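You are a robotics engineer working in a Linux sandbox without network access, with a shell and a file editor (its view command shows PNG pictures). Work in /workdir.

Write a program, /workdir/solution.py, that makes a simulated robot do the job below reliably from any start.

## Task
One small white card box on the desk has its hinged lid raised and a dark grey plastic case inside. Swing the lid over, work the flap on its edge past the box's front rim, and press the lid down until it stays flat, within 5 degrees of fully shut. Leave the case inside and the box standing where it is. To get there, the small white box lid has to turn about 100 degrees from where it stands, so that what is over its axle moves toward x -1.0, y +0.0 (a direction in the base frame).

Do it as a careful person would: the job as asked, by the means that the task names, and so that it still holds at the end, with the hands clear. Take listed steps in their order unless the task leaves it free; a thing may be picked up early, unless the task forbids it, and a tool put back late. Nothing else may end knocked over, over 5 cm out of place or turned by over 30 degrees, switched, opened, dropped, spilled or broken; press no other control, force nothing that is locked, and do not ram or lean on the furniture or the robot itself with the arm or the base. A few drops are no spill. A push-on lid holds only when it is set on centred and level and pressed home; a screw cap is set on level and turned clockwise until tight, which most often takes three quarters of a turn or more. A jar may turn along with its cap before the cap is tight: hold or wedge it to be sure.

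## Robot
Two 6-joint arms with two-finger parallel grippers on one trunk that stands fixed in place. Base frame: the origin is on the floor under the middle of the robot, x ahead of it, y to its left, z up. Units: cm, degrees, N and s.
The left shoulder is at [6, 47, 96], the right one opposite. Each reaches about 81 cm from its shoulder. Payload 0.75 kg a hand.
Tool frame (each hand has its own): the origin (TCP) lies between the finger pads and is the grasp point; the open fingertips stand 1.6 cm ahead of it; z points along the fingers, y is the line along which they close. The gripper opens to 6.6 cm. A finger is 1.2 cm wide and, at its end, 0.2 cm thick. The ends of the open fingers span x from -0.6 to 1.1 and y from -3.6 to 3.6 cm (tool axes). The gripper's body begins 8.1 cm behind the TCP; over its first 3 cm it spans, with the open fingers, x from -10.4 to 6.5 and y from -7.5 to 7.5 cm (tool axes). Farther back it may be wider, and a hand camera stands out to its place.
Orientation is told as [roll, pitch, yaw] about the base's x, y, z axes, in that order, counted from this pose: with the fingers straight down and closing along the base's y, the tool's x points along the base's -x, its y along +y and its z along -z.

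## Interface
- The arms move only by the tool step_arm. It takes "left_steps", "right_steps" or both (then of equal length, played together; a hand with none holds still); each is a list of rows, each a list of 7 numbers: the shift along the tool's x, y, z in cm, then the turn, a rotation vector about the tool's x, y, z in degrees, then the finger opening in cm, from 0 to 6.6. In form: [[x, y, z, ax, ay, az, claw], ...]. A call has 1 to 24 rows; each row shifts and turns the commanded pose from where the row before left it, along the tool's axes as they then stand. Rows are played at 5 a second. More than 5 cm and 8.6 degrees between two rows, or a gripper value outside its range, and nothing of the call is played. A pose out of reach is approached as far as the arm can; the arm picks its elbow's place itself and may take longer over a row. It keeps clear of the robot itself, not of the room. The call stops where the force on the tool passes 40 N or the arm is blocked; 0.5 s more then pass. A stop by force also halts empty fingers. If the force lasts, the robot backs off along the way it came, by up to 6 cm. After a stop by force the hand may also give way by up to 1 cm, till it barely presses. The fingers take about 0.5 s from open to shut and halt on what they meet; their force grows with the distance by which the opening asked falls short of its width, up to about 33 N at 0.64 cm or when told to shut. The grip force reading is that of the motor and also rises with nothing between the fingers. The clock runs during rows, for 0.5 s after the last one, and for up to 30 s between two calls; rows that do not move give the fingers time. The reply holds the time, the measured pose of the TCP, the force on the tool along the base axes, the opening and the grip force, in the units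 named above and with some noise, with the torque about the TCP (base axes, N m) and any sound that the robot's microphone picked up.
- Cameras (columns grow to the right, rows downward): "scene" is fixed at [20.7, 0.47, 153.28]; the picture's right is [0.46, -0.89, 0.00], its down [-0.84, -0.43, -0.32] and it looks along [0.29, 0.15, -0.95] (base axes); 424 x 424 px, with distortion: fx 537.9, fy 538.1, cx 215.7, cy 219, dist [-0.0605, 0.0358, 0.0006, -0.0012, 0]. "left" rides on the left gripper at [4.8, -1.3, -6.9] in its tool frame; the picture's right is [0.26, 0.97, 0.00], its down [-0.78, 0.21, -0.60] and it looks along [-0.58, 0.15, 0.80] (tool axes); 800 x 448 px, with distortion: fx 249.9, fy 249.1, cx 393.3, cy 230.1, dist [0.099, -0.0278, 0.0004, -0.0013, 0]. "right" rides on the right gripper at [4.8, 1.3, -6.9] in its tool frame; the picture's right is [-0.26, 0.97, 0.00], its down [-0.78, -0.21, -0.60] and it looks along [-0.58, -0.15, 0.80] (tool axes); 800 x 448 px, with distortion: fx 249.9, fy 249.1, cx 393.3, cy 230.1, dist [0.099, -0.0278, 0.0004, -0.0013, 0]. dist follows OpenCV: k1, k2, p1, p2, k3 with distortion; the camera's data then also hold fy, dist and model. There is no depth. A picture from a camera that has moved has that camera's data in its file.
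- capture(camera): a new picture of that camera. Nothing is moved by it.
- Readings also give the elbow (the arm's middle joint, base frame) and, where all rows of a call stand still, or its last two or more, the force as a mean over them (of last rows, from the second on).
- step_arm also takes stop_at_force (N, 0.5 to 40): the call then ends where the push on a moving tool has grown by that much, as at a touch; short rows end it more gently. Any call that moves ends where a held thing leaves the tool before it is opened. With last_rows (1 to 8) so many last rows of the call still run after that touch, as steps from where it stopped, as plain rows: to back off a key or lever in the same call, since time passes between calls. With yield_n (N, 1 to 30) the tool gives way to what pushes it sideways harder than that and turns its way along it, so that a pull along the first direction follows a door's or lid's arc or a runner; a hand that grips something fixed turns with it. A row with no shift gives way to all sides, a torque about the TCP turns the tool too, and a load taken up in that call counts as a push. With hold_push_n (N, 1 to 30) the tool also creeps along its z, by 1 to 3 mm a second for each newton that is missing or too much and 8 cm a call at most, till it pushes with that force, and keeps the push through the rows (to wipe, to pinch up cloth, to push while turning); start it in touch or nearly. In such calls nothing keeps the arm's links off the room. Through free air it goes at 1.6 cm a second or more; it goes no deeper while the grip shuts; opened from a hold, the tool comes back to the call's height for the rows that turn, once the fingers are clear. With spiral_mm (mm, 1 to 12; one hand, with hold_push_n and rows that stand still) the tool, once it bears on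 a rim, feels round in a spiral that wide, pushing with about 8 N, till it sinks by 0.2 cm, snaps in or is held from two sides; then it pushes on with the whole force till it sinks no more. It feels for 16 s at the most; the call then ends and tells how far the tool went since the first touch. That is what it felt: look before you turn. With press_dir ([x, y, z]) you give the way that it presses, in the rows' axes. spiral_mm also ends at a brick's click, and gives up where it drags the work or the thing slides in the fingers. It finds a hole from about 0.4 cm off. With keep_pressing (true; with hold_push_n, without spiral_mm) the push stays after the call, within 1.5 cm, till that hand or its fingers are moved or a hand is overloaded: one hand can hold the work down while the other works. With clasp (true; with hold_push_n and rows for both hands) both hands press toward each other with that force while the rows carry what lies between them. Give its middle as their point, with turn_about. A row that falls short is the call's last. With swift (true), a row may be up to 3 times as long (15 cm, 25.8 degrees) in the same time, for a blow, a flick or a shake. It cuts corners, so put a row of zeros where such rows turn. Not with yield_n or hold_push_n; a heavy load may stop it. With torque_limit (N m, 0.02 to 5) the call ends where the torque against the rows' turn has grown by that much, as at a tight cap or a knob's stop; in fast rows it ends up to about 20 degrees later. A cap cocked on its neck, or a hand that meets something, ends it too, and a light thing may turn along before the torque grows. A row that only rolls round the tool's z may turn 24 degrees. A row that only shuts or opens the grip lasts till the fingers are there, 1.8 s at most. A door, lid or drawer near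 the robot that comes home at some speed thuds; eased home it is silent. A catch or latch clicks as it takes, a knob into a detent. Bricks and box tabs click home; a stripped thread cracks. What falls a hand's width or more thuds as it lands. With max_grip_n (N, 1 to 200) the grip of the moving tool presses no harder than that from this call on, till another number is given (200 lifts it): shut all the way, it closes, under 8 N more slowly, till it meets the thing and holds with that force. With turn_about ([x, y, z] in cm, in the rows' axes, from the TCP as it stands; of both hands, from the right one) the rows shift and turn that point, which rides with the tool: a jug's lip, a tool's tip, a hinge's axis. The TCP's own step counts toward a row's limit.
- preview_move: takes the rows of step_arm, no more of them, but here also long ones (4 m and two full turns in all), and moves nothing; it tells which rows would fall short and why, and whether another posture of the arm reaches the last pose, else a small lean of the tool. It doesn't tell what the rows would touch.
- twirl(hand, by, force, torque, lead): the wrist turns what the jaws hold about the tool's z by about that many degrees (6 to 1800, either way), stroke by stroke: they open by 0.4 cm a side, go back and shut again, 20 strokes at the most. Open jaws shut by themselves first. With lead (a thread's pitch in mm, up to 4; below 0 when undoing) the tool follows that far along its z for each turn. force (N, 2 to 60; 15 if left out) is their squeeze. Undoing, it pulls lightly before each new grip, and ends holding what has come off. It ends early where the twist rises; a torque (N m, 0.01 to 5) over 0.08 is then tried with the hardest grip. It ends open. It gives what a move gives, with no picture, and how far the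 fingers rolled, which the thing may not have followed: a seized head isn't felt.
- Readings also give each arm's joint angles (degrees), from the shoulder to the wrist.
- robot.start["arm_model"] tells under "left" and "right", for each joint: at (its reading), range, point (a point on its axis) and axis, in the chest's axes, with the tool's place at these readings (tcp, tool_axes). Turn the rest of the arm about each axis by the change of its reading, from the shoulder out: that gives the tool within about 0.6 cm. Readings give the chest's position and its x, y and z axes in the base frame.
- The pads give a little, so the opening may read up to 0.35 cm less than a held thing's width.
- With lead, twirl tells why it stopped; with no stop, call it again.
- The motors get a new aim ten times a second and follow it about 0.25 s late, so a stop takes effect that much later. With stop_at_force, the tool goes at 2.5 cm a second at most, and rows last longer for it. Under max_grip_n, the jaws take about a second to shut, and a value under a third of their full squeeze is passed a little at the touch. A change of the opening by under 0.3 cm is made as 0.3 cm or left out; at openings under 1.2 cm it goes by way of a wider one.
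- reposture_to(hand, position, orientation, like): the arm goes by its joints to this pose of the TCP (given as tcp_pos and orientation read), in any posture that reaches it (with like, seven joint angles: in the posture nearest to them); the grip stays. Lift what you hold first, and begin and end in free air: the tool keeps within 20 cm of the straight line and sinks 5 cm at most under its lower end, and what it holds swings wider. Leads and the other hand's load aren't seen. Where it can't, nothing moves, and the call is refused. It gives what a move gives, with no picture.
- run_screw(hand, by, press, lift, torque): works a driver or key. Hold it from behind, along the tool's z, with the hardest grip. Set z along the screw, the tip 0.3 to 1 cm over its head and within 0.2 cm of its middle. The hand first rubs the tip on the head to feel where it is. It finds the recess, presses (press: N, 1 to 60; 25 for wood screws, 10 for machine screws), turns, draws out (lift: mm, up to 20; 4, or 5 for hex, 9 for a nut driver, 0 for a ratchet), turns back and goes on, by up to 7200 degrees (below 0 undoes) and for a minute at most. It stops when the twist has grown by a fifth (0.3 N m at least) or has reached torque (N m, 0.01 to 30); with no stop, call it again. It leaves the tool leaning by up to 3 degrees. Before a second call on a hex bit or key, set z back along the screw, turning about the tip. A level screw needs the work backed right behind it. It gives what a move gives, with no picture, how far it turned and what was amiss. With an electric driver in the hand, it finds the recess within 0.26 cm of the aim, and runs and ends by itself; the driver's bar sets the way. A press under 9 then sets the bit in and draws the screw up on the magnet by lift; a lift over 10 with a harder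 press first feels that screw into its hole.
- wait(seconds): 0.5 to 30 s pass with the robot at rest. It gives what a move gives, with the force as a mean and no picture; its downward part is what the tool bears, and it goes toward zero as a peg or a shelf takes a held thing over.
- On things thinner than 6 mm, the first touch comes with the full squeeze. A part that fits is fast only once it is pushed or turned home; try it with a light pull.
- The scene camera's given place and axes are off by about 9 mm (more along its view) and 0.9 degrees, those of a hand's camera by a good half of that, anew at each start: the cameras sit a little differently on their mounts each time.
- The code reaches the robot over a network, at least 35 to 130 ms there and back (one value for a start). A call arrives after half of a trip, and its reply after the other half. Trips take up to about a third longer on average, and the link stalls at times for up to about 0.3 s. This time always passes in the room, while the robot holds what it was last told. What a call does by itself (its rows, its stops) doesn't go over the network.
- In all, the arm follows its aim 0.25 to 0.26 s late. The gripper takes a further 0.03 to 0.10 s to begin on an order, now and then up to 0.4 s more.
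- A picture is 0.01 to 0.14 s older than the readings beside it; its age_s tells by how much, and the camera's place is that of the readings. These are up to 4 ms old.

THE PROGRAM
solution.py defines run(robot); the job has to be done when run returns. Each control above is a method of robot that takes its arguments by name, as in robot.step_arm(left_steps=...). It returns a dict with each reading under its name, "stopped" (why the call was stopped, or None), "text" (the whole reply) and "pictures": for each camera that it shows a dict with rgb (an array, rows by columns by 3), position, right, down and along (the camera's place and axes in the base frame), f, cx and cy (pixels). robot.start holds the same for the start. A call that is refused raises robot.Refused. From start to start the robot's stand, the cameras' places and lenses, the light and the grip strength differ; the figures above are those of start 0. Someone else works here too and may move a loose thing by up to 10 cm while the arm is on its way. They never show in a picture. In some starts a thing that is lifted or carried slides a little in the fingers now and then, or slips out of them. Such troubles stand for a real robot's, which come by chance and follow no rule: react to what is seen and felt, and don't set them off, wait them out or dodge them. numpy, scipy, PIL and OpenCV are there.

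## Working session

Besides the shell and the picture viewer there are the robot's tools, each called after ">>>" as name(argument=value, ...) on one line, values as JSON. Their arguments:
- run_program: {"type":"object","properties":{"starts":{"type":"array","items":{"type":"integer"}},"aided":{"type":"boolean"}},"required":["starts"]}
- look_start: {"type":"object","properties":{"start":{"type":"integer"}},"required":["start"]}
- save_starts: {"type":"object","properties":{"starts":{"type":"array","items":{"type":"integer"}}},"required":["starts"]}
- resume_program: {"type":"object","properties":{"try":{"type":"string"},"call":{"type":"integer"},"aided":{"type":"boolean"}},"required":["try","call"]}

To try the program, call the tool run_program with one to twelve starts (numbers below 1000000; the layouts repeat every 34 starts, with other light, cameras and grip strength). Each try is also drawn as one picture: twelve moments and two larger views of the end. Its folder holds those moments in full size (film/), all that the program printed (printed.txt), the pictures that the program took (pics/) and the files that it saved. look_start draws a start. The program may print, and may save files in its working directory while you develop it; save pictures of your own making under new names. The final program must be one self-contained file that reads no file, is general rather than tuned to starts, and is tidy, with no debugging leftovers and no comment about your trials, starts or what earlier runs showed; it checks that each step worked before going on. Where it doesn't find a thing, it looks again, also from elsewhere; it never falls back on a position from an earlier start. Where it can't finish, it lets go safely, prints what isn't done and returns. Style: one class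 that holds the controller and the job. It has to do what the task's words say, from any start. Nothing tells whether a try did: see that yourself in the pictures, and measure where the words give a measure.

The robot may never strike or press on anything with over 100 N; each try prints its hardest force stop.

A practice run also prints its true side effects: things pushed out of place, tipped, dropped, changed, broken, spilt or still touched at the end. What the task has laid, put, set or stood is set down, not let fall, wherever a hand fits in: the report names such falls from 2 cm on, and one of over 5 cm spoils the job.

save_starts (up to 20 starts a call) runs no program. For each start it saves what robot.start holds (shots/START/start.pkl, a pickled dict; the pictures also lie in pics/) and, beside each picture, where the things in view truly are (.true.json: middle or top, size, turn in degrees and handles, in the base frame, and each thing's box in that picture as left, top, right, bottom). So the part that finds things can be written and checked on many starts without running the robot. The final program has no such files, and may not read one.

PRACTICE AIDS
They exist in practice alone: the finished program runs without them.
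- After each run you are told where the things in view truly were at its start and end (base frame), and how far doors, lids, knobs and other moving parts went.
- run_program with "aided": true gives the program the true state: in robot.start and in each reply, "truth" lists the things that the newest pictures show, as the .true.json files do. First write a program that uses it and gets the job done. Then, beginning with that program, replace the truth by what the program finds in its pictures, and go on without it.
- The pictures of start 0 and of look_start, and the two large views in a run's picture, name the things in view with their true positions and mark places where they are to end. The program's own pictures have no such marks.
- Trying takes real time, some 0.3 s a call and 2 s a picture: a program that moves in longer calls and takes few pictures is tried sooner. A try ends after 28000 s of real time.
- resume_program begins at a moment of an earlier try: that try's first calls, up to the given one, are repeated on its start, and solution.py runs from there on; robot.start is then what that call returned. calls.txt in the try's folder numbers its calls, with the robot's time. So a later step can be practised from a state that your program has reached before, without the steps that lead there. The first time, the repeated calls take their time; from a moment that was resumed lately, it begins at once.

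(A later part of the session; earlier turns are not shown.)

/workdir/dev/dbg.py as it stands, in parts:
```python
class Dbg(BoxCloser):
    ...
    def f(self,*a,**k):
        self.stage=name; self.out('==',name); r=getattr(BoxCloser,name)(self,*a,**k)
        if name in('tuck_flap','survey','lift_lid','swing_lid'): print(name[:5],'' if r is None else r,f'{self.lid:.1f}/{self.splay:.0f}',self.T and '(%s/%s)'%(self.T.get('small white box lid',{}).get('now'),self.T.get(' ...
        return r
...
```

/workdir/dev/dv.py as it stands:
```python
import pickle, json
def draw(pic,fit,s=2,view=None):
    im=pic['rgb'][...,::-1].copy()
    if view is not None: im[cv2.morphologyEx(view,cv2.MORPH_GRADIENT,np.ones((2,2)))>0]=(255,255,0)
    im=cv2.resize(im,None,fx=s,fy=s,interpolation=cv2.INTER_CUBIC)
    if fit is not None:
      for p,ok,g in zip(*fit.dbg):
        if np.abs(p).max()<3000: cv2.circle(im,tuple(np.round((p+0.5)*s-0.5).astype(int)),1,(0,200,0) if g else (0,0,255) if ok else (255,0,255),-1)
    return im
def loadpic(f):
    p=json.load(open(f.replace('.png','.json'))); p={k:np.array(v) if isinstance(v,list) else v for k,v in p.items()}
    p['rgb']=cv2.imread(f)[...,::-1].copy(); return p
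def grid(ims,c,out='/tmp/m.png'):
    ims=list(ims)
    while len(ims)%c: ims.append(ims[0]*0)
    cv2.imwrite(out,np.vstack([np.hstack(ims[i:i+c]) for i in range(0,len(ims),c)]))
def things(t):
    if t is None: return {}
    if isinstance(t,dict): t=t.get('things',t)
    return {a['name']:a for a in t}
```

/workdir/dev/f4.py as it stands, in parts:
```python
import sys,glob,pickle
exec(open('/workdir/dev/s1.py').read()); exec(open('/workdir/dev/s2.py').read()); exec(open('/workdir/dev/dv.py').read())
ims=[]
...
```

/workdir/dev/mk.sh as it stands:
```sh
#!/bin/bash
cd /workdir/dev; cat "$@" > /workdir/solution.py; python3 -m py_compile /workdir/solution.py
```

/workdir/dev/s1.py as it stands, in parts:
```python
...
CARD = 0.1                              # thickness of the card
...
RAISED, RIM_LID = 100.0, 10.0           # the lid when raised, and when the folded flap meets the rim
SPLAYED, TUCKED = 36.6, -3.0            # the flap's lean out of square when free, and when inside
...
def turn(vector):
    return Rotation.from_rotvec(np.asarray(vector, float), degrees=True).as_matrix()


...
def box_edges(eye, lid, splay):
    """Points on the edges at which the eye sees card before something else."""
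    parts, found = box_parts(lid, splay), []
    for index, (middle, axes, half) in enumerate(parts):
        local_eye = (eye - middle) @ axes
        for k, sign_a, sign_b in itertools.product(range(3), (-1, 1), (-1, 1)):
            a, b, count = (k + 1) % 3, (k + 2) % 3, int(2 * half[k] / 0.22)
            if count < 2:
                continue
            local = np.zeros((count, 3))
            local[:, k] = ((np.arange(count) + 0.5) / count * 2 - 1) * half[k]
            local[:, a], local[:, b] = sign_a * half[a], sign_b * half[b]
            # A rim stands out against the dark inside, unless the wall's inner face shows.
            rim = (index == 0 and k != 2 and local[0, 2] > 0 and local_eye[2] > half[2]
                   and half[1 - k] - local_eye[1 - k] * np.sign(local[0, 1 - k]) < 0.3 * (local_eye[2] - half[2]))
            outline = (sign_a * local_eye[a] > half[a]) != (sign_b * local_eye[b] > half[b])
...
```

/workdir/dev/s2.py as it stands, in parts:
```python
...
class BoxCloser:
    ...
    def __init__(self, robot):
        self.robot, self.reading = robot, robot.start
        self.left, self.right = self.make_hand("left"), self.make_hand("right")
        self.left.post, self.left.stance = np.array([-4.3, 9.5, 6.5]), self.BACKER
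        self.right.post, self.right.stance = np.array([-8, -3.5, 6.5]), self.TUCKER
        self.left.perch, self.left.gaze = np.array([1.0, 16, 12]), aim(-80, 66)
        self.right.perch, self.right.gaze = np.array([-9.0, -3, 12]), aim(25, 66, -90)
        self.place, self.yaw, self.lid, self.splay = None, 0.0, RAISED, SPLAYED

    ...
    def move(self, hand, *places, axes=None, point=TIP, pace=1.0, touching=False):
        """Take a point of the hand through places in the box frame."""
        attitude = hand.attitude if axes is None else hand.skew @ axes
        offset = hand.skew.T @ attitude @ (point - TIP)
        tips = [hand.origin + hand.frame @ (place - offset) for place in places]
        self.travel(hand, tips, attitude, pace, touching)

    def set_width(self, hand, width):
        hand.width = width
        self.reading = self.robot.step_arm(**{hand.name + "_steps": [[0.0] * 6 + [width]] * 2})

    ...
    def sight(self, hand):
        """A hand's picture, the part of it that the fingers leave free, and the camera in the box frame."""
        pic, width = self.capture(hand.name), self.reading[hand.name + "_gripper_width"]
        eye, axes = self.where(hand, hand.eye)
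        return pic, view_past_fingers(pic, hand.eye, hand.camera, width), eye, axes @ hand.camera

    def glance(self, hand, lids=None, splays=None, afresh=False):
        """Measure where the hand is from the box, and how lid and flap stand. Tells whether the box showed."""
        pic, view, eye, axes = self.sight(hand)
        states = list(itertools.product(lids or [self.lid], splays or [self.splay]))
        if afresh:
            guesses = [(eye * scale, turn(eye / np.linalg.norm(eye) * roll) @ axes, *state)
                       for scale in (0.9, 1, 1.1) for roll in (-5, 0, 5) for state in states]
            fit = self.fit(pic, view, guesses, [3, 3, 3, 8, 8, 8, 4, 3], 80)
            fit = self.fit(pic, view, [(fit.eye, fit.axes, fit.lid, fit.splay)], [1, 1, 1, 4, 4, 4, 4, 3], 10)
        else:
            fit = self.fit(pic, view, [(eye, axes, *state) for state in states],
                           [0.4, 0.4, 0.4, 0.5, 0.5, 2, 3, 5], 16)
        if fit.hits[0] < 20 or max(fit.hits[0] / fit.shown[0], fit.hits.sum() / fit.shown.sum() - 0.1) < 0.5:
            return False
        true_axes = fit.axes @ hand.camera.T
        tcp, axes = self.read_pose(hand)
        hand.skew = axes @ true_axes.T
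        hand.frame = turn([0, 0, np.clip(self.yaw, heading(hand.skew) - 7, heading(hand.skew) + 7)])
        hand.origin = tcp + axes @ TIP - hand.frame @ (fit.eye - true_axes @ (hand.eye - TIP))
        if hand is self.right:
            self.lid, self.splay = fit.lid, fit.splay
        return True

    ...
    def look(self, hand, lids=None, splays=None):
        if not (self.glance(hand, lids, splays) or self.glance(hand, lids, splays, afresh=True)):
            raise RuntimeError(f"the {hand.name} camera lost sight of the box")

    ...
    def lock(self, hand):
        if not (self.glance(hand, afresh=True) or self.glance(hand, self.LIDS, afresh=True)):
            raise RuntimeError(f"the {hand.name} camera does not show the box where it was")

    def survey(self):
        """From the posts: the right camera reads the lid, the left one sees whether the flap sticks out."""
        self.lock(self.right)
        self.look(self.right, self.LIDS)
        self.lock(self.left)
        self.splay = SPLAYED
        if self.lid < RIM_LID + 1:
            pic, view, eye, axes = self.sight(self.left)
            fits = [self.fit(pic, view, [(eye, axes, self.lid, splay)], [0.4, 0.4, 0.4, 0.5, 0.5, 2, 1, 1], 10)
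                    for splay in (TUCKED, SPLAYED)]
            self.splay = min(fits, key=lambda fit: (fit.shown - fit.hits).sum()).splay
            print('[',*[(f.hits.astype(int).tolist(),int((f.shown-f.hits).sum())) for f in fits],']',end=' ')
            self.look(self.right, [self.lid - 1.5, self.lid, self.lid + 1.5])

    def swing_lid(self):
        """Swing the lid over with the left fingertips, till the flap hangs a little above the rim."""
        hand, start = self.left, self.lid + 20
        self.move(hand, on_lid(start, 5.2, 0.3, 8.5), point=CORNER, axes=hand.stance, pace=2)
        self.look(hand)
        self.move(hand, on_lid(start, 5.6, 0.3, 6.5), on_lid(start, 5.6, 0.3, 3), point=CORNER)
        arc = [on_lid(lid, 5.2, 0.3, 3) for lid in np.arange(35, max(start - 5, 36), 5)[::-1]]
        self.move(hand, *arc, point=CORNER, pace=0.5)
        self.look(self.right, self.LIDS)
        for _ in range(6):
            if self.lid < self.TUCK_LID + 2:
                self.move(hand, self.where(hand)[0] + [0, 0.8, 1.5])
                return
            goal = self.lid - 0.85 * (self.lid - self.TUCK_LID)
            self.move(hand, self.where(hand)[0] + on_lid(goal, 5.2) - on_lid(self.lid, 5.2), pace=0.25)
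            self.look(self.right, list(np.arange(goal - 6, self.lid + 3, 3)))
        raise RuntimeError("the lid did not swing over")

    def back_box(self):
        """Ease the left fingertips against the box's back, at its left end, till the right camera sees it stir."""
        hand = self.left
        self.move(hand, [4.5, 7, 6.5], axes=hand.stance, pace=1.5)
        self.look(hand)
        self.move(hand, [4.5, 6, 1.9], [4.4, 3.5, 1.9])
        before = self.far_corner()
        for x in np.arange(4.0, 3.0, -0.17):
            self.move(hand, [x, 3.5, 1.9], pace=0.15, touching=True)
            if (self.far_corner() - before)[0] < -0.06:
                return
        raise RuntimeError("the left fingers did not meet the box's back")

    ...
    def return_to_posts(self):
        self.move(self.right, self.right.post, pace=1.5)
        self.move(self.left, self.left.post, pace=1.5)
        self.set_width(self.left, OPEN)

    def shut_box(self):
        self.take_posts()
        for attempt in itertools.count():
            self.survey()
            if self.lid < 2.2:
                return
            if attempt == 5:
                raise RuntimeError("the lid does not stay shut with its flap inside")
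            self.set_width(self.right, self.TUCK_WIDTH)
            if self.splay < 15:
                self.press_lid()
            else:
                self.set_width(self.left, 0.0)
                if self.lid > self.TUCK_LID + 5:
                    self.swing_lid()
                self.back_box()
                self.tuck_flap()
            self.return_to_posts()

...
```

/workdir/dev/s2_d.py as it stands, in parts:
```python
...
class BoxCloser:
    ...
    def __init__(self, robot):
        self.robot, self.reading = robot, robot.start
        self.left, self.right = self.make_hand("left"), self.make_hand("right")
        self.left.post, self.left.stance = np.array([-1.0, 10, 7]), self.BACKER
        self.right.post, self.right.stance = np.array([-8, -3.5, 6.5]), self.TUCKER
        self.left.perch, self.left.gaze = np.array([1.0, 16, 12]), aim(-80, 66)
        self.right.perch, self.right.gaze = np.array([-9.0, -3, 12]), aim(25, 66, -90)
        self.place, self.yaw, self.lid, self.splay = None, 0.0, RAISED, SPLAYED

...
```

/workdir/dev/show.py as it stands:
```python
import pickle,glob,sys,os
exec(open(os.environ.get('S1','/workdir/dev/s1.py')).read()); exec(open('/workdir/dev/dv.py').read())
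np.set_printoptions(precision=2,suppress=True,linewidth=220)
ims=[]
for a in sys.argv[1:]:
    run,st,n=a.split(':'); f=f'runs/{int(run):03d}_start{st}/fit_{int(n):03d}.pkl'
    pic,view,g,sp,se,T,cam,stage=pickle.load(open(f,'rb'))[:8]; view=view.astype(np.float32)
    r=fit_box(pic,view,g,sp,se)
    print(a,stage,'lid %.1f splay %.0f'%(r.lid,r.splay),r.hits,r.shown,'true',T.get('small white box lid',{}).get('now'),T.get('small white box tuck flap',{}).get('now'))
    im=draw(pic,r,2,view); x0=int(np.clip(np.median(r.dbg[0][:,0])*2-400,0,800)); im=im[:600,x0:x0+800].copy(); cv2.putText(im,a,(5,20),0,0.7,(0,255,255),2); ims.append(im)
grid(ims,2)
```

```bash
cd /workdir && grep -h -A2 '== swing_lid' runs/019_start*/log.txt | grep '#' | cut -c1-150; python3 dev/show.py 19:8:13 19:10:14 19:9:10 19:8:10; grep -h -B1 -A8 '== survey' runs/019_start9/log.txt | grep ' l ' | cut -c1-150
```

```text
  #10 l ok  lid 99.5 sp 37 [101  15   0] [181  17   0] at [5.53 7.93 7.74] d [-0.08 -0.1   0.56]  skew [ 3.7 -3.3 -5.2] TRUE [45.4, -4.0, 71.9] -90.0 
  #10 l ok  lid 100.0 sp 37 [120  12   0] [163  12   0] at [5.77 8.25 6.83] d [ 0.06  0.17 -0.17]  skew [ 0.6 -2.9  0.5] TRUE [45.4, 1.0, 71.9] -90.0 
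  #10 l ok  lid 100.7 sp 37 [132  14   0] [180  16   0] at [5.71 7.93 7.36] d [-0.11 -0.18  0.09]  skew [ 2.4 -0.3 -0.9] TRUE [50.4, 6.0, 71.9] -90.0 
19:8:13 back_box lid 21.4 splay 37 [70. 49.  5.] [127.  49.   6.] true 19.2 -36.9
19:10:14 back_box lid 17.4 splay 37 [57. 44.  0.] [128.  81.   7.] true 16.4 -36.9
19:9:10 swing_lid lid 100.7 splay 37 [132.  14.   0.] [180.  16.   0.] true 99.6 -36.6
19:8:10 swing_lid lid 100.0 splay 37 [120.  12.   0.] [163.  12.   0.] true 99.6 -36.6
t=17.2 l -> [-4.3  9.5  6.5] err [0.27 0.02 0.02]   
  #9 l ok  lid 100.6 sp 15 [128  12   0] [144  12   0] at [-2.54  7.62  4.64] d [ 1.49 -1.9  -1.88]  skew [ 2.   0.4 -1.8] TRUE [50.4, 6.0, 71.9] -90.
t=22.9 l -> [6.01 8.5  6.99] err [-0.05 -0.04 -0.05]   
  #10 l ok  lid 100.7 sp 37 [132  14   0] [180  16   0] at [5.71 7.93 7.36] d [-0.11 -0.18  0.09]  skew [ 2.4 -0.3 -0.9] TRUE [50.4, 6.0, 71.9] -90.0 
t=24.9 l -> [6.21 3.   7.34] err [ 0.12  0.17 -0.04]   
t=29.5 l -> [-0.96  3.    5.88] err [-0.04  0.16 -0.21]   
t=67.5 l -> [-4.3  9.5  6.5] err [ 0.06 -0.01  0.17]   
  #28 l ok  lid 5.8 sp -20 [113  91   0] [118 119   1] at [-4.45  8.62  6.16] d [-0.11 -0.88 -0.53]  skew [ 1.8  0.2 -1.1] TRUE [50.5, 6.3, 71.9] -88.
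t=88.2 l -> [-4.3  9.5  6.5] err [0.01 0.04 0.13]   
  #40 l ok  lid 2.1 sp -3 [ 70 100   0] [ 92 101   0] at [-3.84  9.7   6.72] d [0.49 0.13 0.07]  skew [ 2.4 -2.  -0.3] TRUE [50.4, 6.3, 71.9] -88.0 li
```

View /tmp/m.png

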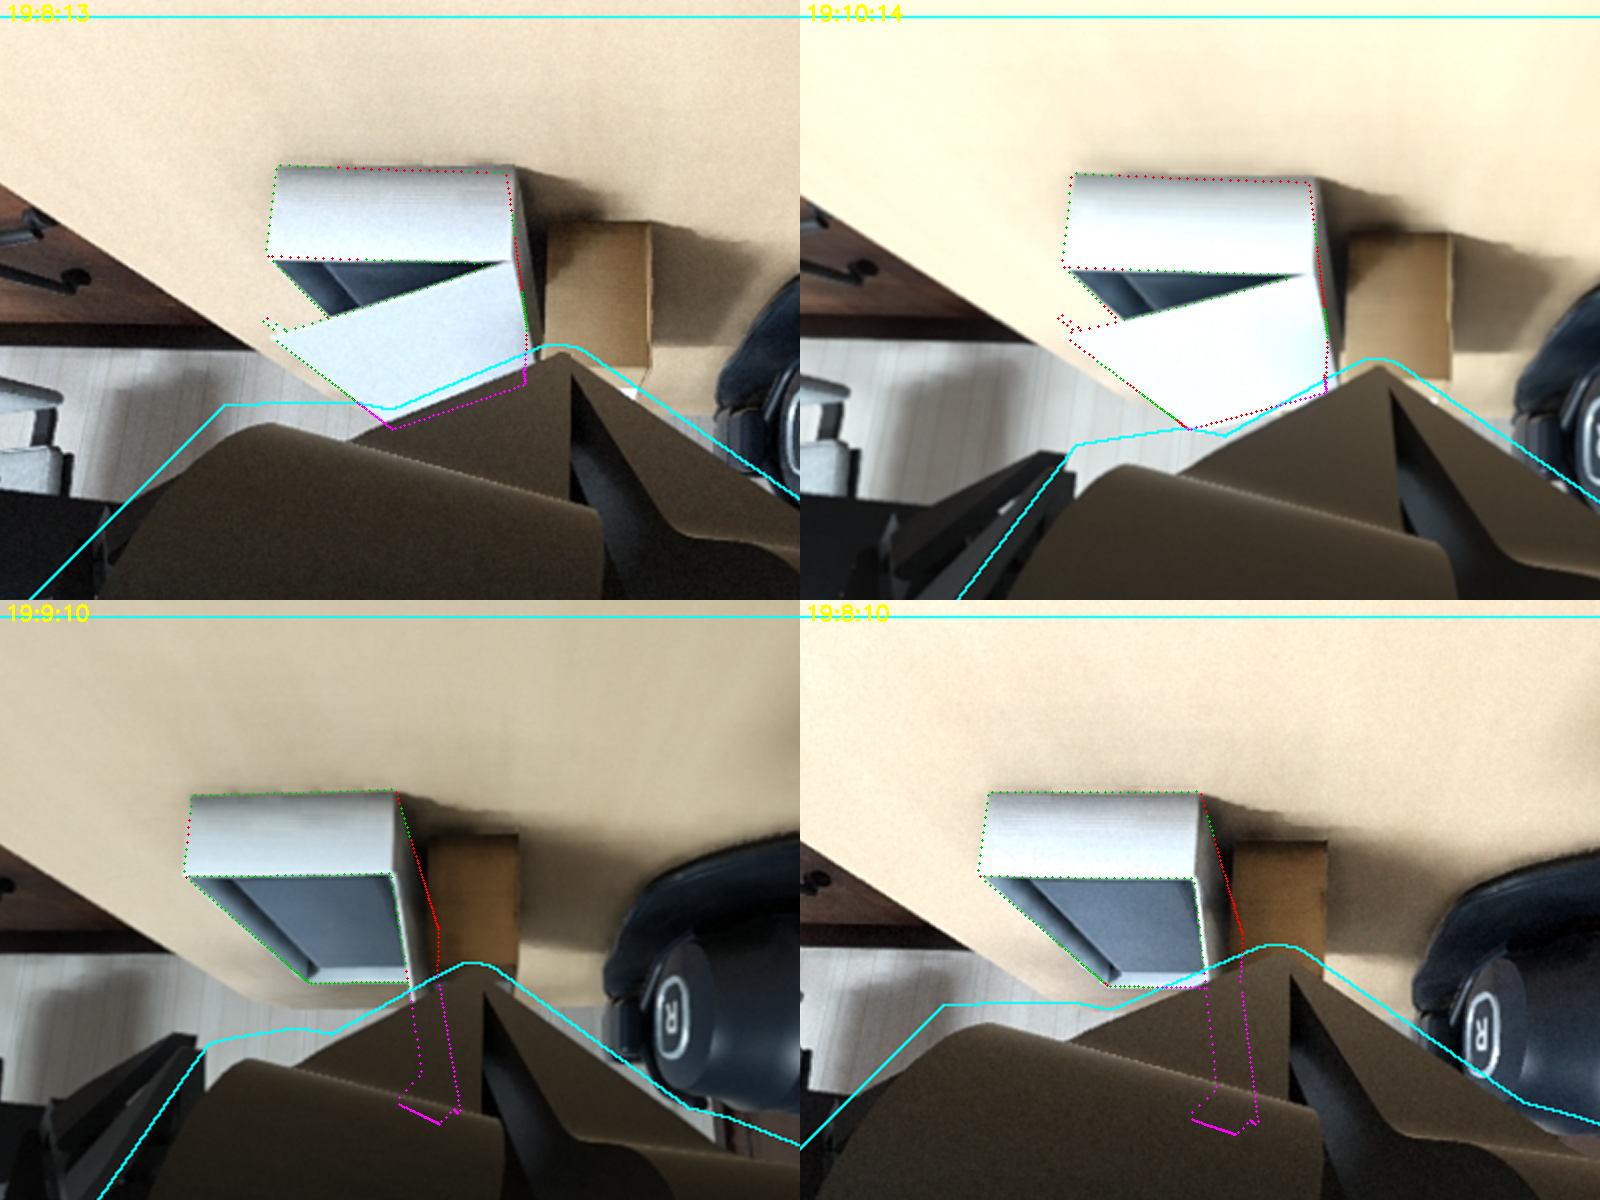

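```bash
cd /workdir && grep -h ' l ' runs/019_start9/log.txt | grep '#' | cut -c1-150; sed -i 's/fit_box(pic,view,g,sp,se)/fit_box(pic,view,g,sp,se)/' dev/show.py; python3 dev/show.py 19:9:4 19:9:9 19:9:29 19:9:30 19:9:41 19:9:42
```

```text
  #4 l ok  lid 96.7 sp 26 [132  43   0] [188  45   5] at [-4.13 11.33 10.22] d [ 0.19  1.74 -0.99]  skew [-1.9  1.4 -4.6] TRUE [50.4, 6.0, 71.9] -90.0
  #9 l ok  lid 100.6 sp 15 [128  12   0] [144  12   0] at [-2.54  7.62  4.64] d [ 1.49 -1.9  -1.88]  skew [ 2.   0.4 -1.8] TRUE [50.4, 6.0, 71.9] -90.
  #10 l ok  lid 100.7 sp 37 [132  14   0] [180  16   0] at [5.71 7.93 7.36] d [-0.11 -0.18  0.09]  skew [ 2.4 -0.3 -0.9] TRUE [50.4, 6.0, 71.9] -90.0 
  #13 l ok  lid 20.4 sp 35 [80 58  5] [128  58   7] at [4.67 8.1  6.89] d [0.28 0.96 0.43]  skew [ 2.6 -0.2 -3.5] TRUE [50.4, 6.0, 71.9] -90.0 lid 18.
  #28 l ok  lid 5.8 sp -20 [113  91   0] [118 119   1] at [-4.45  8.62  6.16] d [-0.11 -0.88 -0.53]  skew [ 1.8  0.2 -1.1] TRUE [50.5, 6.3, 71.9] -88.
  #40 l ok  lid 2.1 sp -3 [ 70 100   0] [ 92 101   0] at [-3.84  9.7   6.72] d [0.49 0.13 0.07]  skew [ 2.4 -2.  -0.3] TRUE [50.4, 6.3, 71.9] -88.0 li
19:9:4 take_posts lid 96.7 splay 26 [132.  43.   0.] [188.  45.   5.] true 99.6 -36.6
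19:9:9 survey lid 100.6 splay 15 [128.  12.   0.] [144.  12.   0.] true 99.6 -36.6
19:9:29 survey lid 5.8 splay -3 [108.  90.   1.] [113. 119.   1.] true 5.7 4.0
19:9:30 survey lid 5.8 splay 36 [83. 86.  3.] [87. 86. 42.] true 5.7 4.0
19:9:41 survey lid 1.7 splay -3 [ 70. 101.   0.] [ 92. 102.   0.] true -0.0 -0.2
19:9:42 survey lid 2.7 splay 36 [25. 70. 38.] [71. 81. 41.] true -0.0 -0.2
```

View /tmp/m.png

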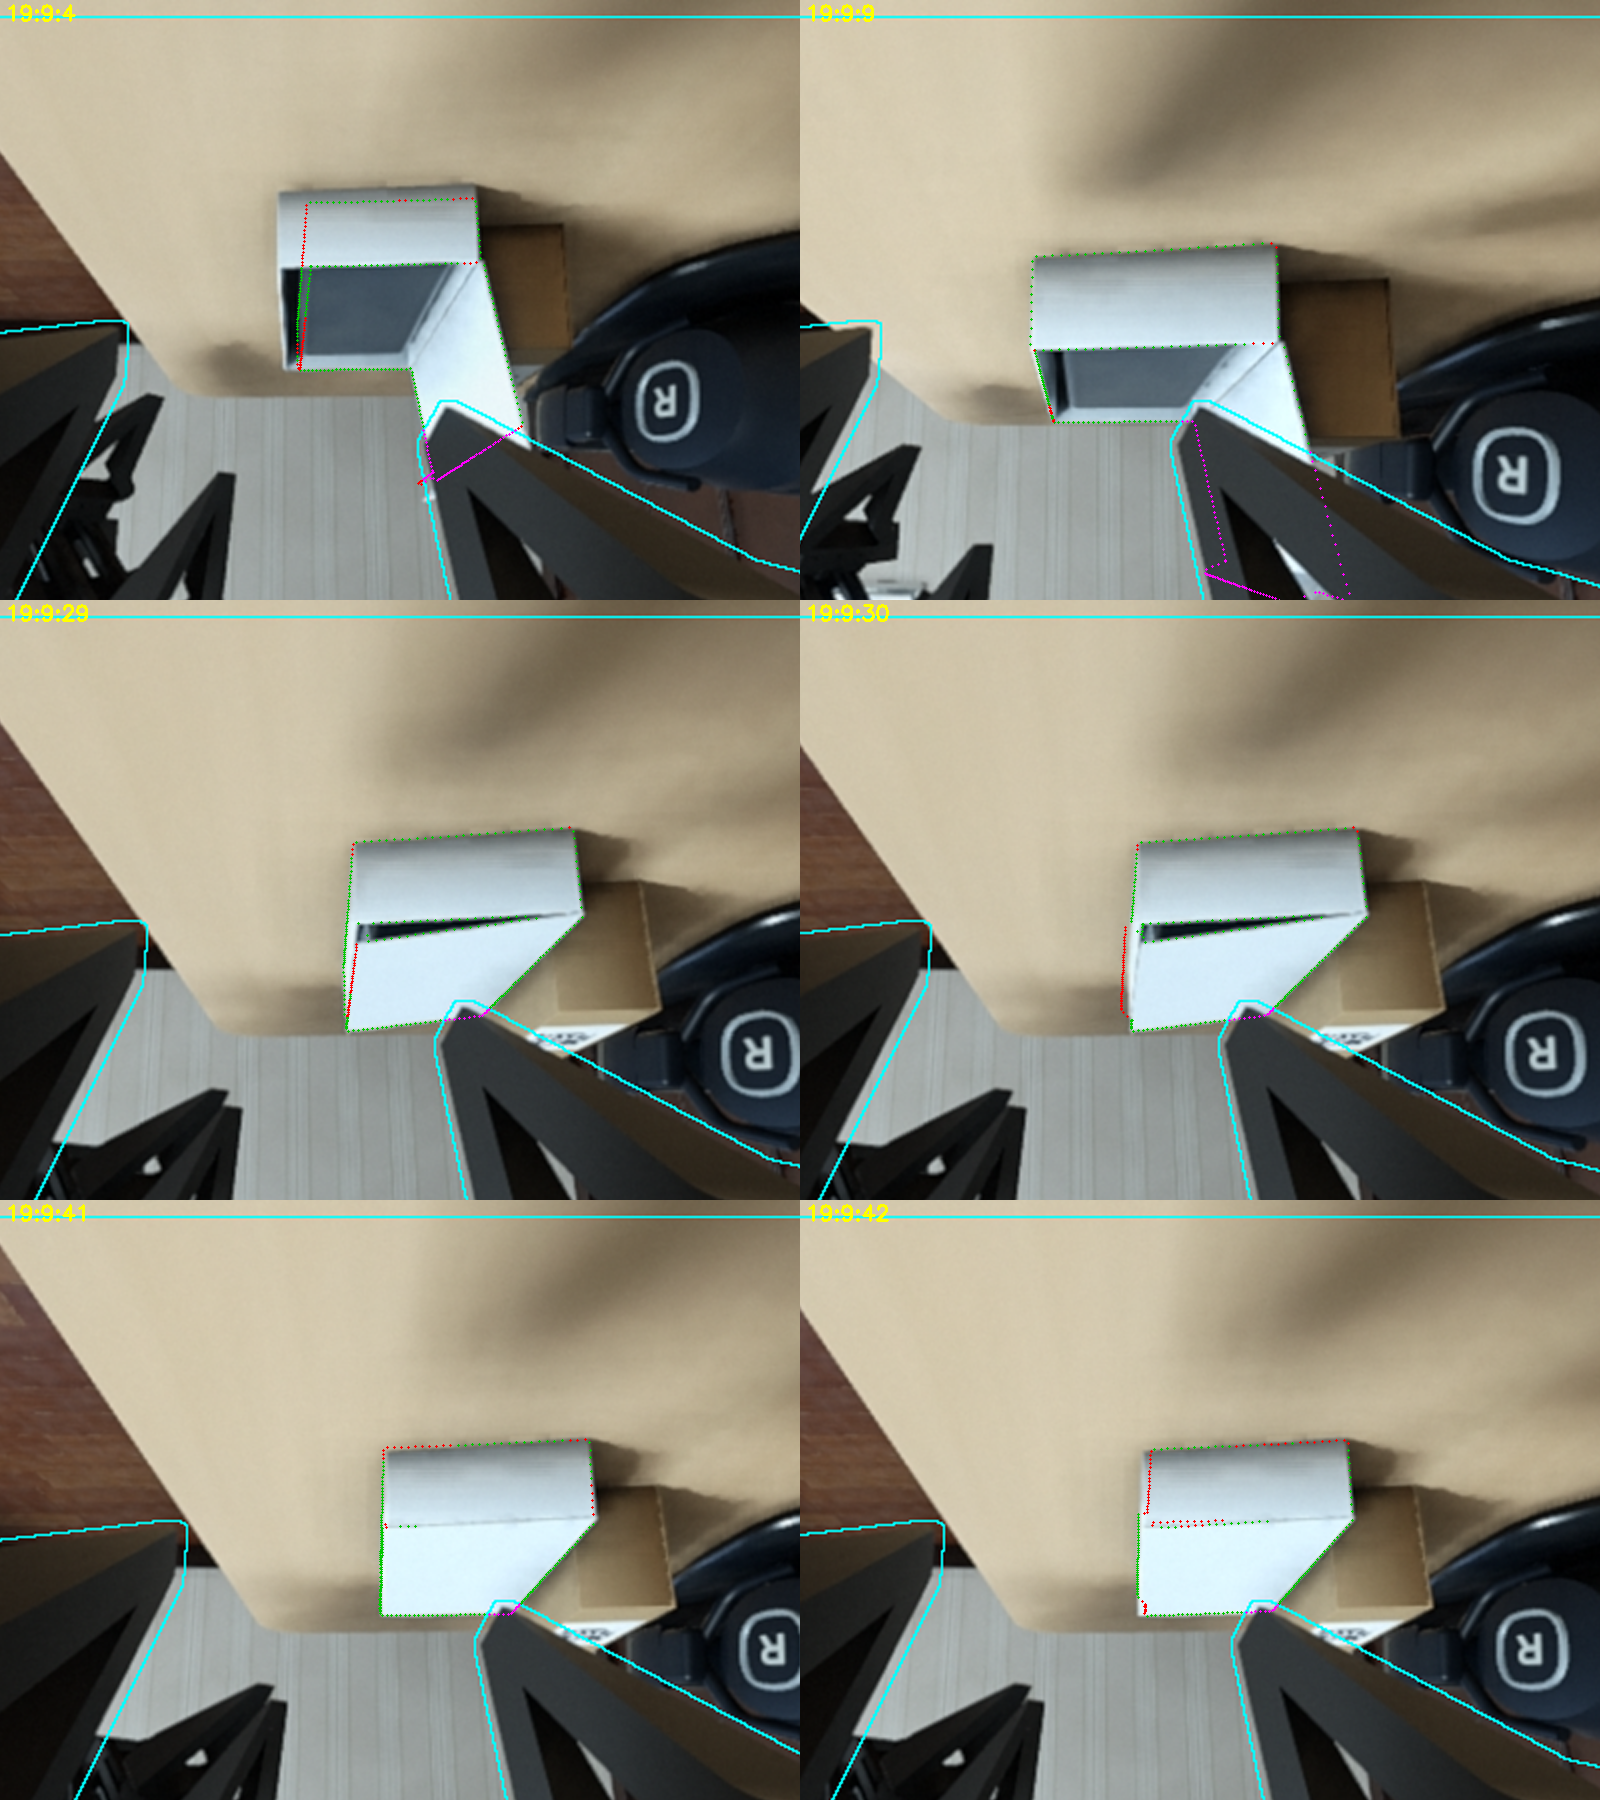

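```bash
cd /workdir && python3 - <<'E'
p='dev/s1.py'; s=open(p).read()
s=s.replace('''        local_eye = (eye - middle) @ axes
''','''        local_eye = (eye - middle) @ axes
        if index == 0:      # The back wall lies in shadow, so the card seems to end before it.
            local_eye[0] = min(local_eye[0], half[0] - CARD)
''')
open(p,'w').write(s)
p='dev/s2.py'; s=open(p).read()
s=s.replace("self.left.post, self.left.stance = np.array([-4.3, 9.5, 6.5])","self.left.post, self.left.stance = np.array([-1.0, 10, 7])")
a=s.index("        if afresh:"); b=s.index("        else:\n            fit = self.fit(pic, view, [(eye, axes, *state)")
s=s[:a]+'''        if afresh:
            fits = []
            for scale in (0.88, 0.96, 1.04, 1.12):
                guesses = [(eye * scale, turn(eye / np.linalg.norm(eye) * roll) @ axes, *state)
                           for roll in (-5, 0, 5) for state in states]
                fit = self.fit(pic, view, guesses, [3, 3, 3, 8, 8, 8, 4, 3], 80)
                fits.append(self.fit(pic, view, [(fit.eye, fit.axes, fit.lid, fit.splay)],
                                     [1, 1, 1, 4, 4, 4, 4, 3], 10))
            fit = max(fits, key=lambda fit: (3 * fit.hits - fit.shown).sum())
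'''+s[b:]
s=s.replace("        if fit.hits[0] < 20 or","        self.lastfit = fit\n        if fit.hits[0] < 20 or")
a=s.index("    def survey"); b=s.index("    def swing_lid")
s=s[:a]+'''    def survey(self):
        """From the posts, find how the box, its lid and its flap stand."""
        self.lock(self.right)
        self.look(self.right, self.LIDS)
        self.lock(self.left)
        self.splay = SPLAYED if self.lid > RIM_LID + 1 or self.flap_sticks_out() else TUCKED

    def flap_sticks_out(self):
        """Look along the box's front with the left camera: a flap that is outside shows against the desk."""
        self.move(self.left, [-4.3, 9.5, 6.5])
        pic, view, eye, axes = self.sight(self.left)
        inside, outside = (self.fit(pic, view, [(eye, axes, self.lid, splay)], [0.3, 0.3, 0.3, 0.5, 0.5, 2, 1, 1], 10)
                           for splay in (TUCKED, SPLAYED))
        print('[',*[(f.hits.astype(int).tolist(),f.shown.astype(int).tolist()) for f in (inside,outside)],']',end=' ')
        return outside.hits.sum() > inside.hits.sum()

'''+s[b:]
s=s.replace("self.move(hand, [4.5, 7, 6.5], axes=hand.stance, pace=1.5)\n        self.look(hand)\n        self.move(hand, [4.5, 6, 1.9], [4.4, 3.5, 1.9])","self.move(hand, [3.5, 7, 6.5], axes=hand.stance, pace=1.5)\n        self.look(hand)\n        self.move(hand, [4.5, 6, 1.9], [4.4, 3.6, 1.9])").replace("[x, 3.5, 1.9]","[x, 3.6, 1.9]")
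s=s.replace("if self.lid < 2.2:","if self.lid < 2.2 and self.splay < 15:")
open(p,'w').write(s)
E
cat > dev/x5.py <<'E'

class Low(Dbg):
    def swing_lid(self):
        y=round(things(self.robot.start['truth'])['small white box']['centre'][1])
        self.TUCK_LID={6:2.5,-4:5.0,1:8.0}[y]
        Dbg.swing_lid(self); self.TUCK_LID=19.0
        self.return_to_posts(); self.survey(); self.set_width(self.left,0.0)
def run(robot):
    Low(robot).run()
E
dev/mk.sh s1.py s2.py dv.py dbg.py x5.py;  python3 dev/show.py 19:8:13 19:10:14 19:9:10 19:8:10
```

```text
19:8:13 back_box lid 19.7 splay 37 [88. 48.  4.] [90. 48.  6.] true 19.2 -36.9
19:10:14 back_box lid 16.3 splay 35 [68. 62.  0.] [87. 71.  6.] true 16.4 -36.9
19:9:10 swing_lid lid 100.9 splay 37 [137.  14.   0.] [141.  16.   0.] true 99.6 -36.6
19:8:10 swing_lid lid 100.6 splay 37 [126.  12.   0.] [129.  12.   0.] true 99.6 -36.6
```

>>> run_program(starts=[11,12,13], aided=true)

```text
start 11: the program ran to its end; ended at 124 s after 95 calls; force stops 0; side effects: none; picture: runs/020_start11/film.png
truly, at the start (base frame, cm): small white box lid middle [49.0, 1.1, 76.4], turned to 99.6 degrees (shut 0.0, open 150.0); small white box tuck flap middle [49.1, 1.1, 79.5], turned to -36.6 degrees (shut -40.0, open 20.0); board case middle [45.5, 1.0, 72.0], turned -90.0 degrees; small white box middle [45.4, 1.0, 71.9], turned -90.0 degrees; brown camera box lid middle [52.0, 0.1, 73.0], turned to -0.0 degrees (shut 0.0, open 150.0); right ear cup middle [61.7, -1.9, 75.6], turned to 0.0 degrees (shut 0.0, open 25.0); headphones middle [64.6, -8.9, 74.4], turned -90.0 degrees; left ear cup middle [67.5, -1.9, 75.6], turned to -0.0 degrees (shut 0.0, open -25.0); desk crank middle [35.7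, 4.6, 60.2], turned to -0.0 degrees (shut 0.0, open 14400.0); headphone pouch middle [69.5, -4.2, 71.2], turned -90.0 degrees; right speaker grille middle [76.1, 23.3, 84.9], turned -91.0 degrees; computer mouse middle [40.8, 30.5, 59.0], turned -77.0 degrees; mouse mat middle [43.9, 30.4, 56.9], turned -90.0 degrees
truly, at the end (base frame, cm): small white box lid middle [45.3, 1.3, 73.3], turned to -0.0 degrees (shut 0.0, open 150.0); brown camera box middle [50.5, 0.1, 73.0], turned -91.0 degrees; small white box middle [45.3, 1.3, 71.9], turned -92.0 degrees; brown camera box lid middle [52.0, 0.1, 73.0], turned to -0.0 degrees (shut 0.0, open 150.0); right ear cup middle [61.7, -1.9, 75.6], turned to 0.0 degrees (shut 0.0, open 25.0); headphones middle [64.6, -8.9, 74.4], turned -90.0 degrees; left ear cup middle [67.5, -1.9, 75.6], turned to -0.0 degrees (shut 0.0, open -25.0); desk crank middle [35.7, 4.6, 60.2], turned to -0.0 degrees (shut 0.0, open 14400.0); headphone pouch middle [69.5, -4.2, 71.2], turned -90.0 degrees; right speaker grille middle [76.1, 23.3, 84.9], turned -91.0 degrees; computer mouse middle [40.8, 30.5, 59.0], turned -77.0 degrees; mouse mat middle [43.9, 30.4, 56.9], turned -90.0 degrees
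truly, parts that move: small white box lid turns from 0 (shut) to 150 (open) degrees: 99.6 at the start, -0 to 99.6 on the way, -0 at the end; small white box tuck flap turns from -40 (shut) to 20 (open) degrees: -36.6 at the start, -36.9 to 20 on the way, -0.2 at the end; brown camera box lid turns from 0 (shut) to 150 (open) degrees: -0 at the start, -0 to -0 on the way, -0 at the end; right ear cup turns from 0 (shut) to 25 (open) degrees: 0 at the start, 0 to 0 on the way, 0 at the end; left ear cup turns from 0 (shut) to -25 (open) degrees: -0 at the start, -0 to -0 on the way, -0 at the end; desk crank turns from 0 (shut) to 14400 (open) degrees: -0 at the start, -0 to -0 on the way, -0 at the end; right key slides from 0 (shut) to 4 (open) mm: -0 at the start, -0 to -0 on the way, -0 at the end; Up key slides from 0 (shut) to 4 (open) mm: -0 at the start, -0 to -0 on the way, -0 at the end
surve  100.1/37 (99.6/-36.6); swing  9.0/40 (8.5/-36.9); [ ([88, 84, 0], [122, 116, 2]) ([90, 81, 42], [93, 82, 43]) ] surve  8.4/37 (8.0/-36.9); tuck_  13.2/-20 (13.8/20.0); [ ([102, 82, 1], [112, 115, 1]) ([39, 74, 39], [83, 82, 42]) ] surve  5.8/-3 (5.2/3.8); [ ([84, 54, 0], [91, 57, 0]) ([32, 51, 38], [57, 58, 39]) ] surve  0.8/-3 (-0.0/-0.2); The box is shut: its flap is inside and its lid within 0.8 degrees of flat.

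start 12: the program ran to its end; ended at 7 s after 9 calls; force stops 0; side effects: none; picture: runs/020_start12/film.png
truly, at the start (base frame, cm): small white box lid middle [54.0, 6.1, 76.4], turned to 99.6 degrees (shut 0.0, open 150.0); small white box tuck flap middle [54.1, 6.1, 79.5], turned to -36.6 degrees (shut -40.0, open 20.0); board case middle [50.5, 6.0, 72.0], turned -90.0 degrees; small white box middle [50.4, 6.0, 71.9], turned -90.0 degrees; brown camera box middle [55.5, 5.1, 73.0], turned -91.0 degrees; brown camera box lid middle [57.0, 5.1, 73.0], turned to -0.0 degrees (shut 0.0, open 150.0); right ear cup middle [66.7, 3.1, 75.6], turned to 0.0 degrees (shut 0.0, open 25.0); headphones middle [69.6, -3.9, 74.4], turned -90.0 degrees; right speaker grille middle [81.1, 28.3, 84.9], turned -91.0 degrees; desk crank middle [40.7, 9.6, 60.2], turned to -0.0 degrees (shut 0.0, open 14400.0); left ear cup middle [72.5, 3.1, 75.6], turned to -0.0 degrees (shut 0.0, open -25.0); headphone pouch middle [74.5, 0.8, 71.2], turned -90.0 degrees; mouse mat middle [48.9, 35.4, 56.9], turned -90.0 degrees; wooden writing slope middle [55.7, 62.4, 74.1], turned -89.0 degrees
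truly, at the end (base frame, cm): small white box lid middle [54.0, 6.1, 76.4], turned to 99.6 degrees (shut 0.0, open 150.0); small white box tuck flap middle [54.1, 6.1, 79.5], turned to -36.6 degrees (shut -40.0, open 20.0); board case middle [50.5, 6.0, 72.0], turned -90.0 degrees; small white box middle [50.4, 6.0, 71.9], turned -90.0 degrees; brown camera box middle [55.5, 5.1, 73.0], turned -91.0 degrees; brown camera box lid middle [57.0, 5.1, 73.0], turned to -0.0 degrees (shut 0.0, open 150.0); right ear cup middle [66.7, 3.1, 75.6], turned to 0.0 degrees (shut 0.0, open 25.0); headphones middle [69.6, -3.9, 74.4], turned -90.0 degrees; right speaker grille middle [81.1, 28.3, 84.9], turned -91.0 degrees; desk crank middle [40.7, 9.6, 60.2], turned to -0.0 degrees (shut 0.0, open 14400.0); left ear cup middle [72.5, 3.1, 75.6], turned to -0.0 degrees (shut 0.0, open -25.0); headphone pouch middle [74.5, 0.8, 71.2], turned -90.0 degrees; mouse mat middle [48.9, 35.4, 56.9], turned -90.0 degrees; wooden writing slope middle [55.7, 62.4, 74.1], turned -89.0 degrees
truly, parts that move: small white box lid turns from 0 (shut) to 150 (open) degrees: 99.6 at the start, 99.6 to 99.6 on the way, 99.6 at the end; small white box tuck flap turns from -40 (shut) to 20 (open) degrees: -36.6 at the start, -36.6 to -36.6 on the way, -36.6 at the end; brown camera box lid turns from 0 (shut) to 150 (open) degrees: -0 at the start, -0 to -0 on the way, -0 at the end; right ear cup turns from 0 (shut) to 25 (open) degrees: 0 at the start, 0 to 0 on the way, 0 at the end; desk crank turns from 0 (shut) to 14400 (open) degrees: -0 at the start, -0 to -0 on the way, -0 at the end; left ear cup turns from 0 (shut) to -25 (open) degrees: -0 at the start, -0 to -0 on the way, -0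 at the end
Drawing back: the box was not found.
Drawing back: the box was not found.
Drawing back: the box was not found.
Not done: the box is not known to be shut, as the box was not found.

start 13: the program ran to its end; ended at 182 s after 136 calls; force stops 0; side effects: none; picture: runs/020_start13/film.png
truly, at the start (base frame, cm): small white box lid middle [49.0, -3.9, 76.4], turned to 99.6 degrees (shut 0.0, open 150.0); small white box tuck flap middle [49.1, -3.9, 79.5], turned to -36.6 degrees (shut -40.0, open 20.0); board case middle [45.5, -4.0, 72.0], turned -90.0 degrees; small white box middle [45.4, -4.0, 71.9], turned -90.0 degrees; brown camera box middle [50.5, -4.9, 73.0], turned -91.0 degrees; brown camera box lid middle [52.0, -4.9, 73.0], turned to -0.0 degrees (shut 0.0, open 150.0); right ear cup middle [61.7, -6.9, 75.6], turned to 0.0 degrees (shut 0.0, open 25.0); headphones middle [64.6, -13.9, 74.4], turned -90.0 degrees; right speaker grille middle [76.1, 18.3, 84.9], turned -91.0 degrees; desk crank middle [35.7, -0.4, 60.2], turned to -0.0 degrees (shut 0.0, open 14400.0); left ear cup middle [67.5, -6.9, 75.6], turned to -0.0 degrees (shut 0.0, open -25.0); computer mouse middle [40.8, 25.5, 59.0], turned -77.0 degrees; mouse mat middle [43.9, 25.4, 56.9], turned -90.0 degrees; headphone pouch middle [69.5, -9.2, 71.2], turned -90.0 degrees
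truly, at the end (base frame, cm): small white box lid middle [45.8, -3.5, 73.3], turned to -0.0 degrees (shut 0.0, open 150.0); small white box middle [45.8, -3.5, 71.9], turned -89.0 degrees; brown camera box middle [50.7, -4.9, 73.0], turned -90.0 degrees; brown camera box lid middle [52.2, -4.9, 73.0], turned to -0.0 degrees (shut 0.0, open 150.0); right ear cup middle [61.7, -6.9, 75.6], turned to 0.0 degrees (shut 0.0, open 25.0); right speaker grille middle [76.1, 18.3, 84.9], turned -91.0 degrees; desk crank middle [35.7, -0.4, 60.2], turned to -0.0 degrees (shut 0.0, open 14400.0); headphones middle [64.6, -13.9, 74.4], turned -90.0 degrees; left ear cup middle [67.5, -6.9, 75.6], turned to -0.0 degrees (shut 0.0, open -25.0); computer mouse middle [40.8, 25.5, 59.0], turned -77.0 degrees; mouse mat middle [43.9, 25.4, 56.9], turned -90.0 degrees; headphone pouch middle [69.5, -9.2, 71.2], turned -90.0 degrees
truly, parts that move: small white box lid turns from 0 (shut) to 150 (open) degrees: 99.6 at the start, -0 to 99.6 on the way, -0 at the end; small white box tuck flap turns from -40 (shut) to 20 (open) degrees: -36.6 at the start, -40 to 20 on the way, -0.2 at the end; brown camera box lid turns from 0 (shut) to 150 (open) degrees: -0 at the start, -0 to -0 on the way, -0 at the end; right ear cup turns from 0 (shut) to 25 (open) degrees: 0 at the start, 0 to 0 on the way, 0 at the end; desk crank turns from 0 (shut) to 14400 (open) degrees: -0 at the start, -0 to -0 on the way, -0 at the end; left ear cup turns from 0 (shut) to -25 (open) degrees: -0 at the start, -0 to -0 on the way, -0 at the end; right key slides from 0 (shut) to 4 (open) mm: -0 at the start, -0 to -0 on the way, -0 at the end; down key slides from 0 (shut) to 4 (open) mm: -0 at the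 start, -0 to -0 on the way, -0 at the end
surve  100.0/37 (99.6/-36.6); swing  4.5/40 (3.5/-40.0); [ ([73, 89, 0], [108, 91, 1]) ([72, 89, 41], [81, 89, 42]) ] surve  4.5/37 (3.6/-40.0); tuck_  12.3/-20 (10.8/-9.9); [ ([90, 98, 0], [122, 132, 2]) ([90, 98, 42], [95, 99, 43]) ] surve  8.7/37 (8.0/-36.7); tuck_  13.8/-18 (13.9/20.0); [ ([110, 94, 0], [120, 123, 2]) ([83, 90, 1], [90, 90, 42]) ] surve  7.4/-3 (6.6/4.4); [ ([87, 66, 0], [91, 73, 0]) ([20, 59, 38], [59, 72, 39]) ] surve  -0.1/-3 (-0.0/-0.2); The box is shut: its flap is inside and its lid within 0.1 degrees of flat.
```

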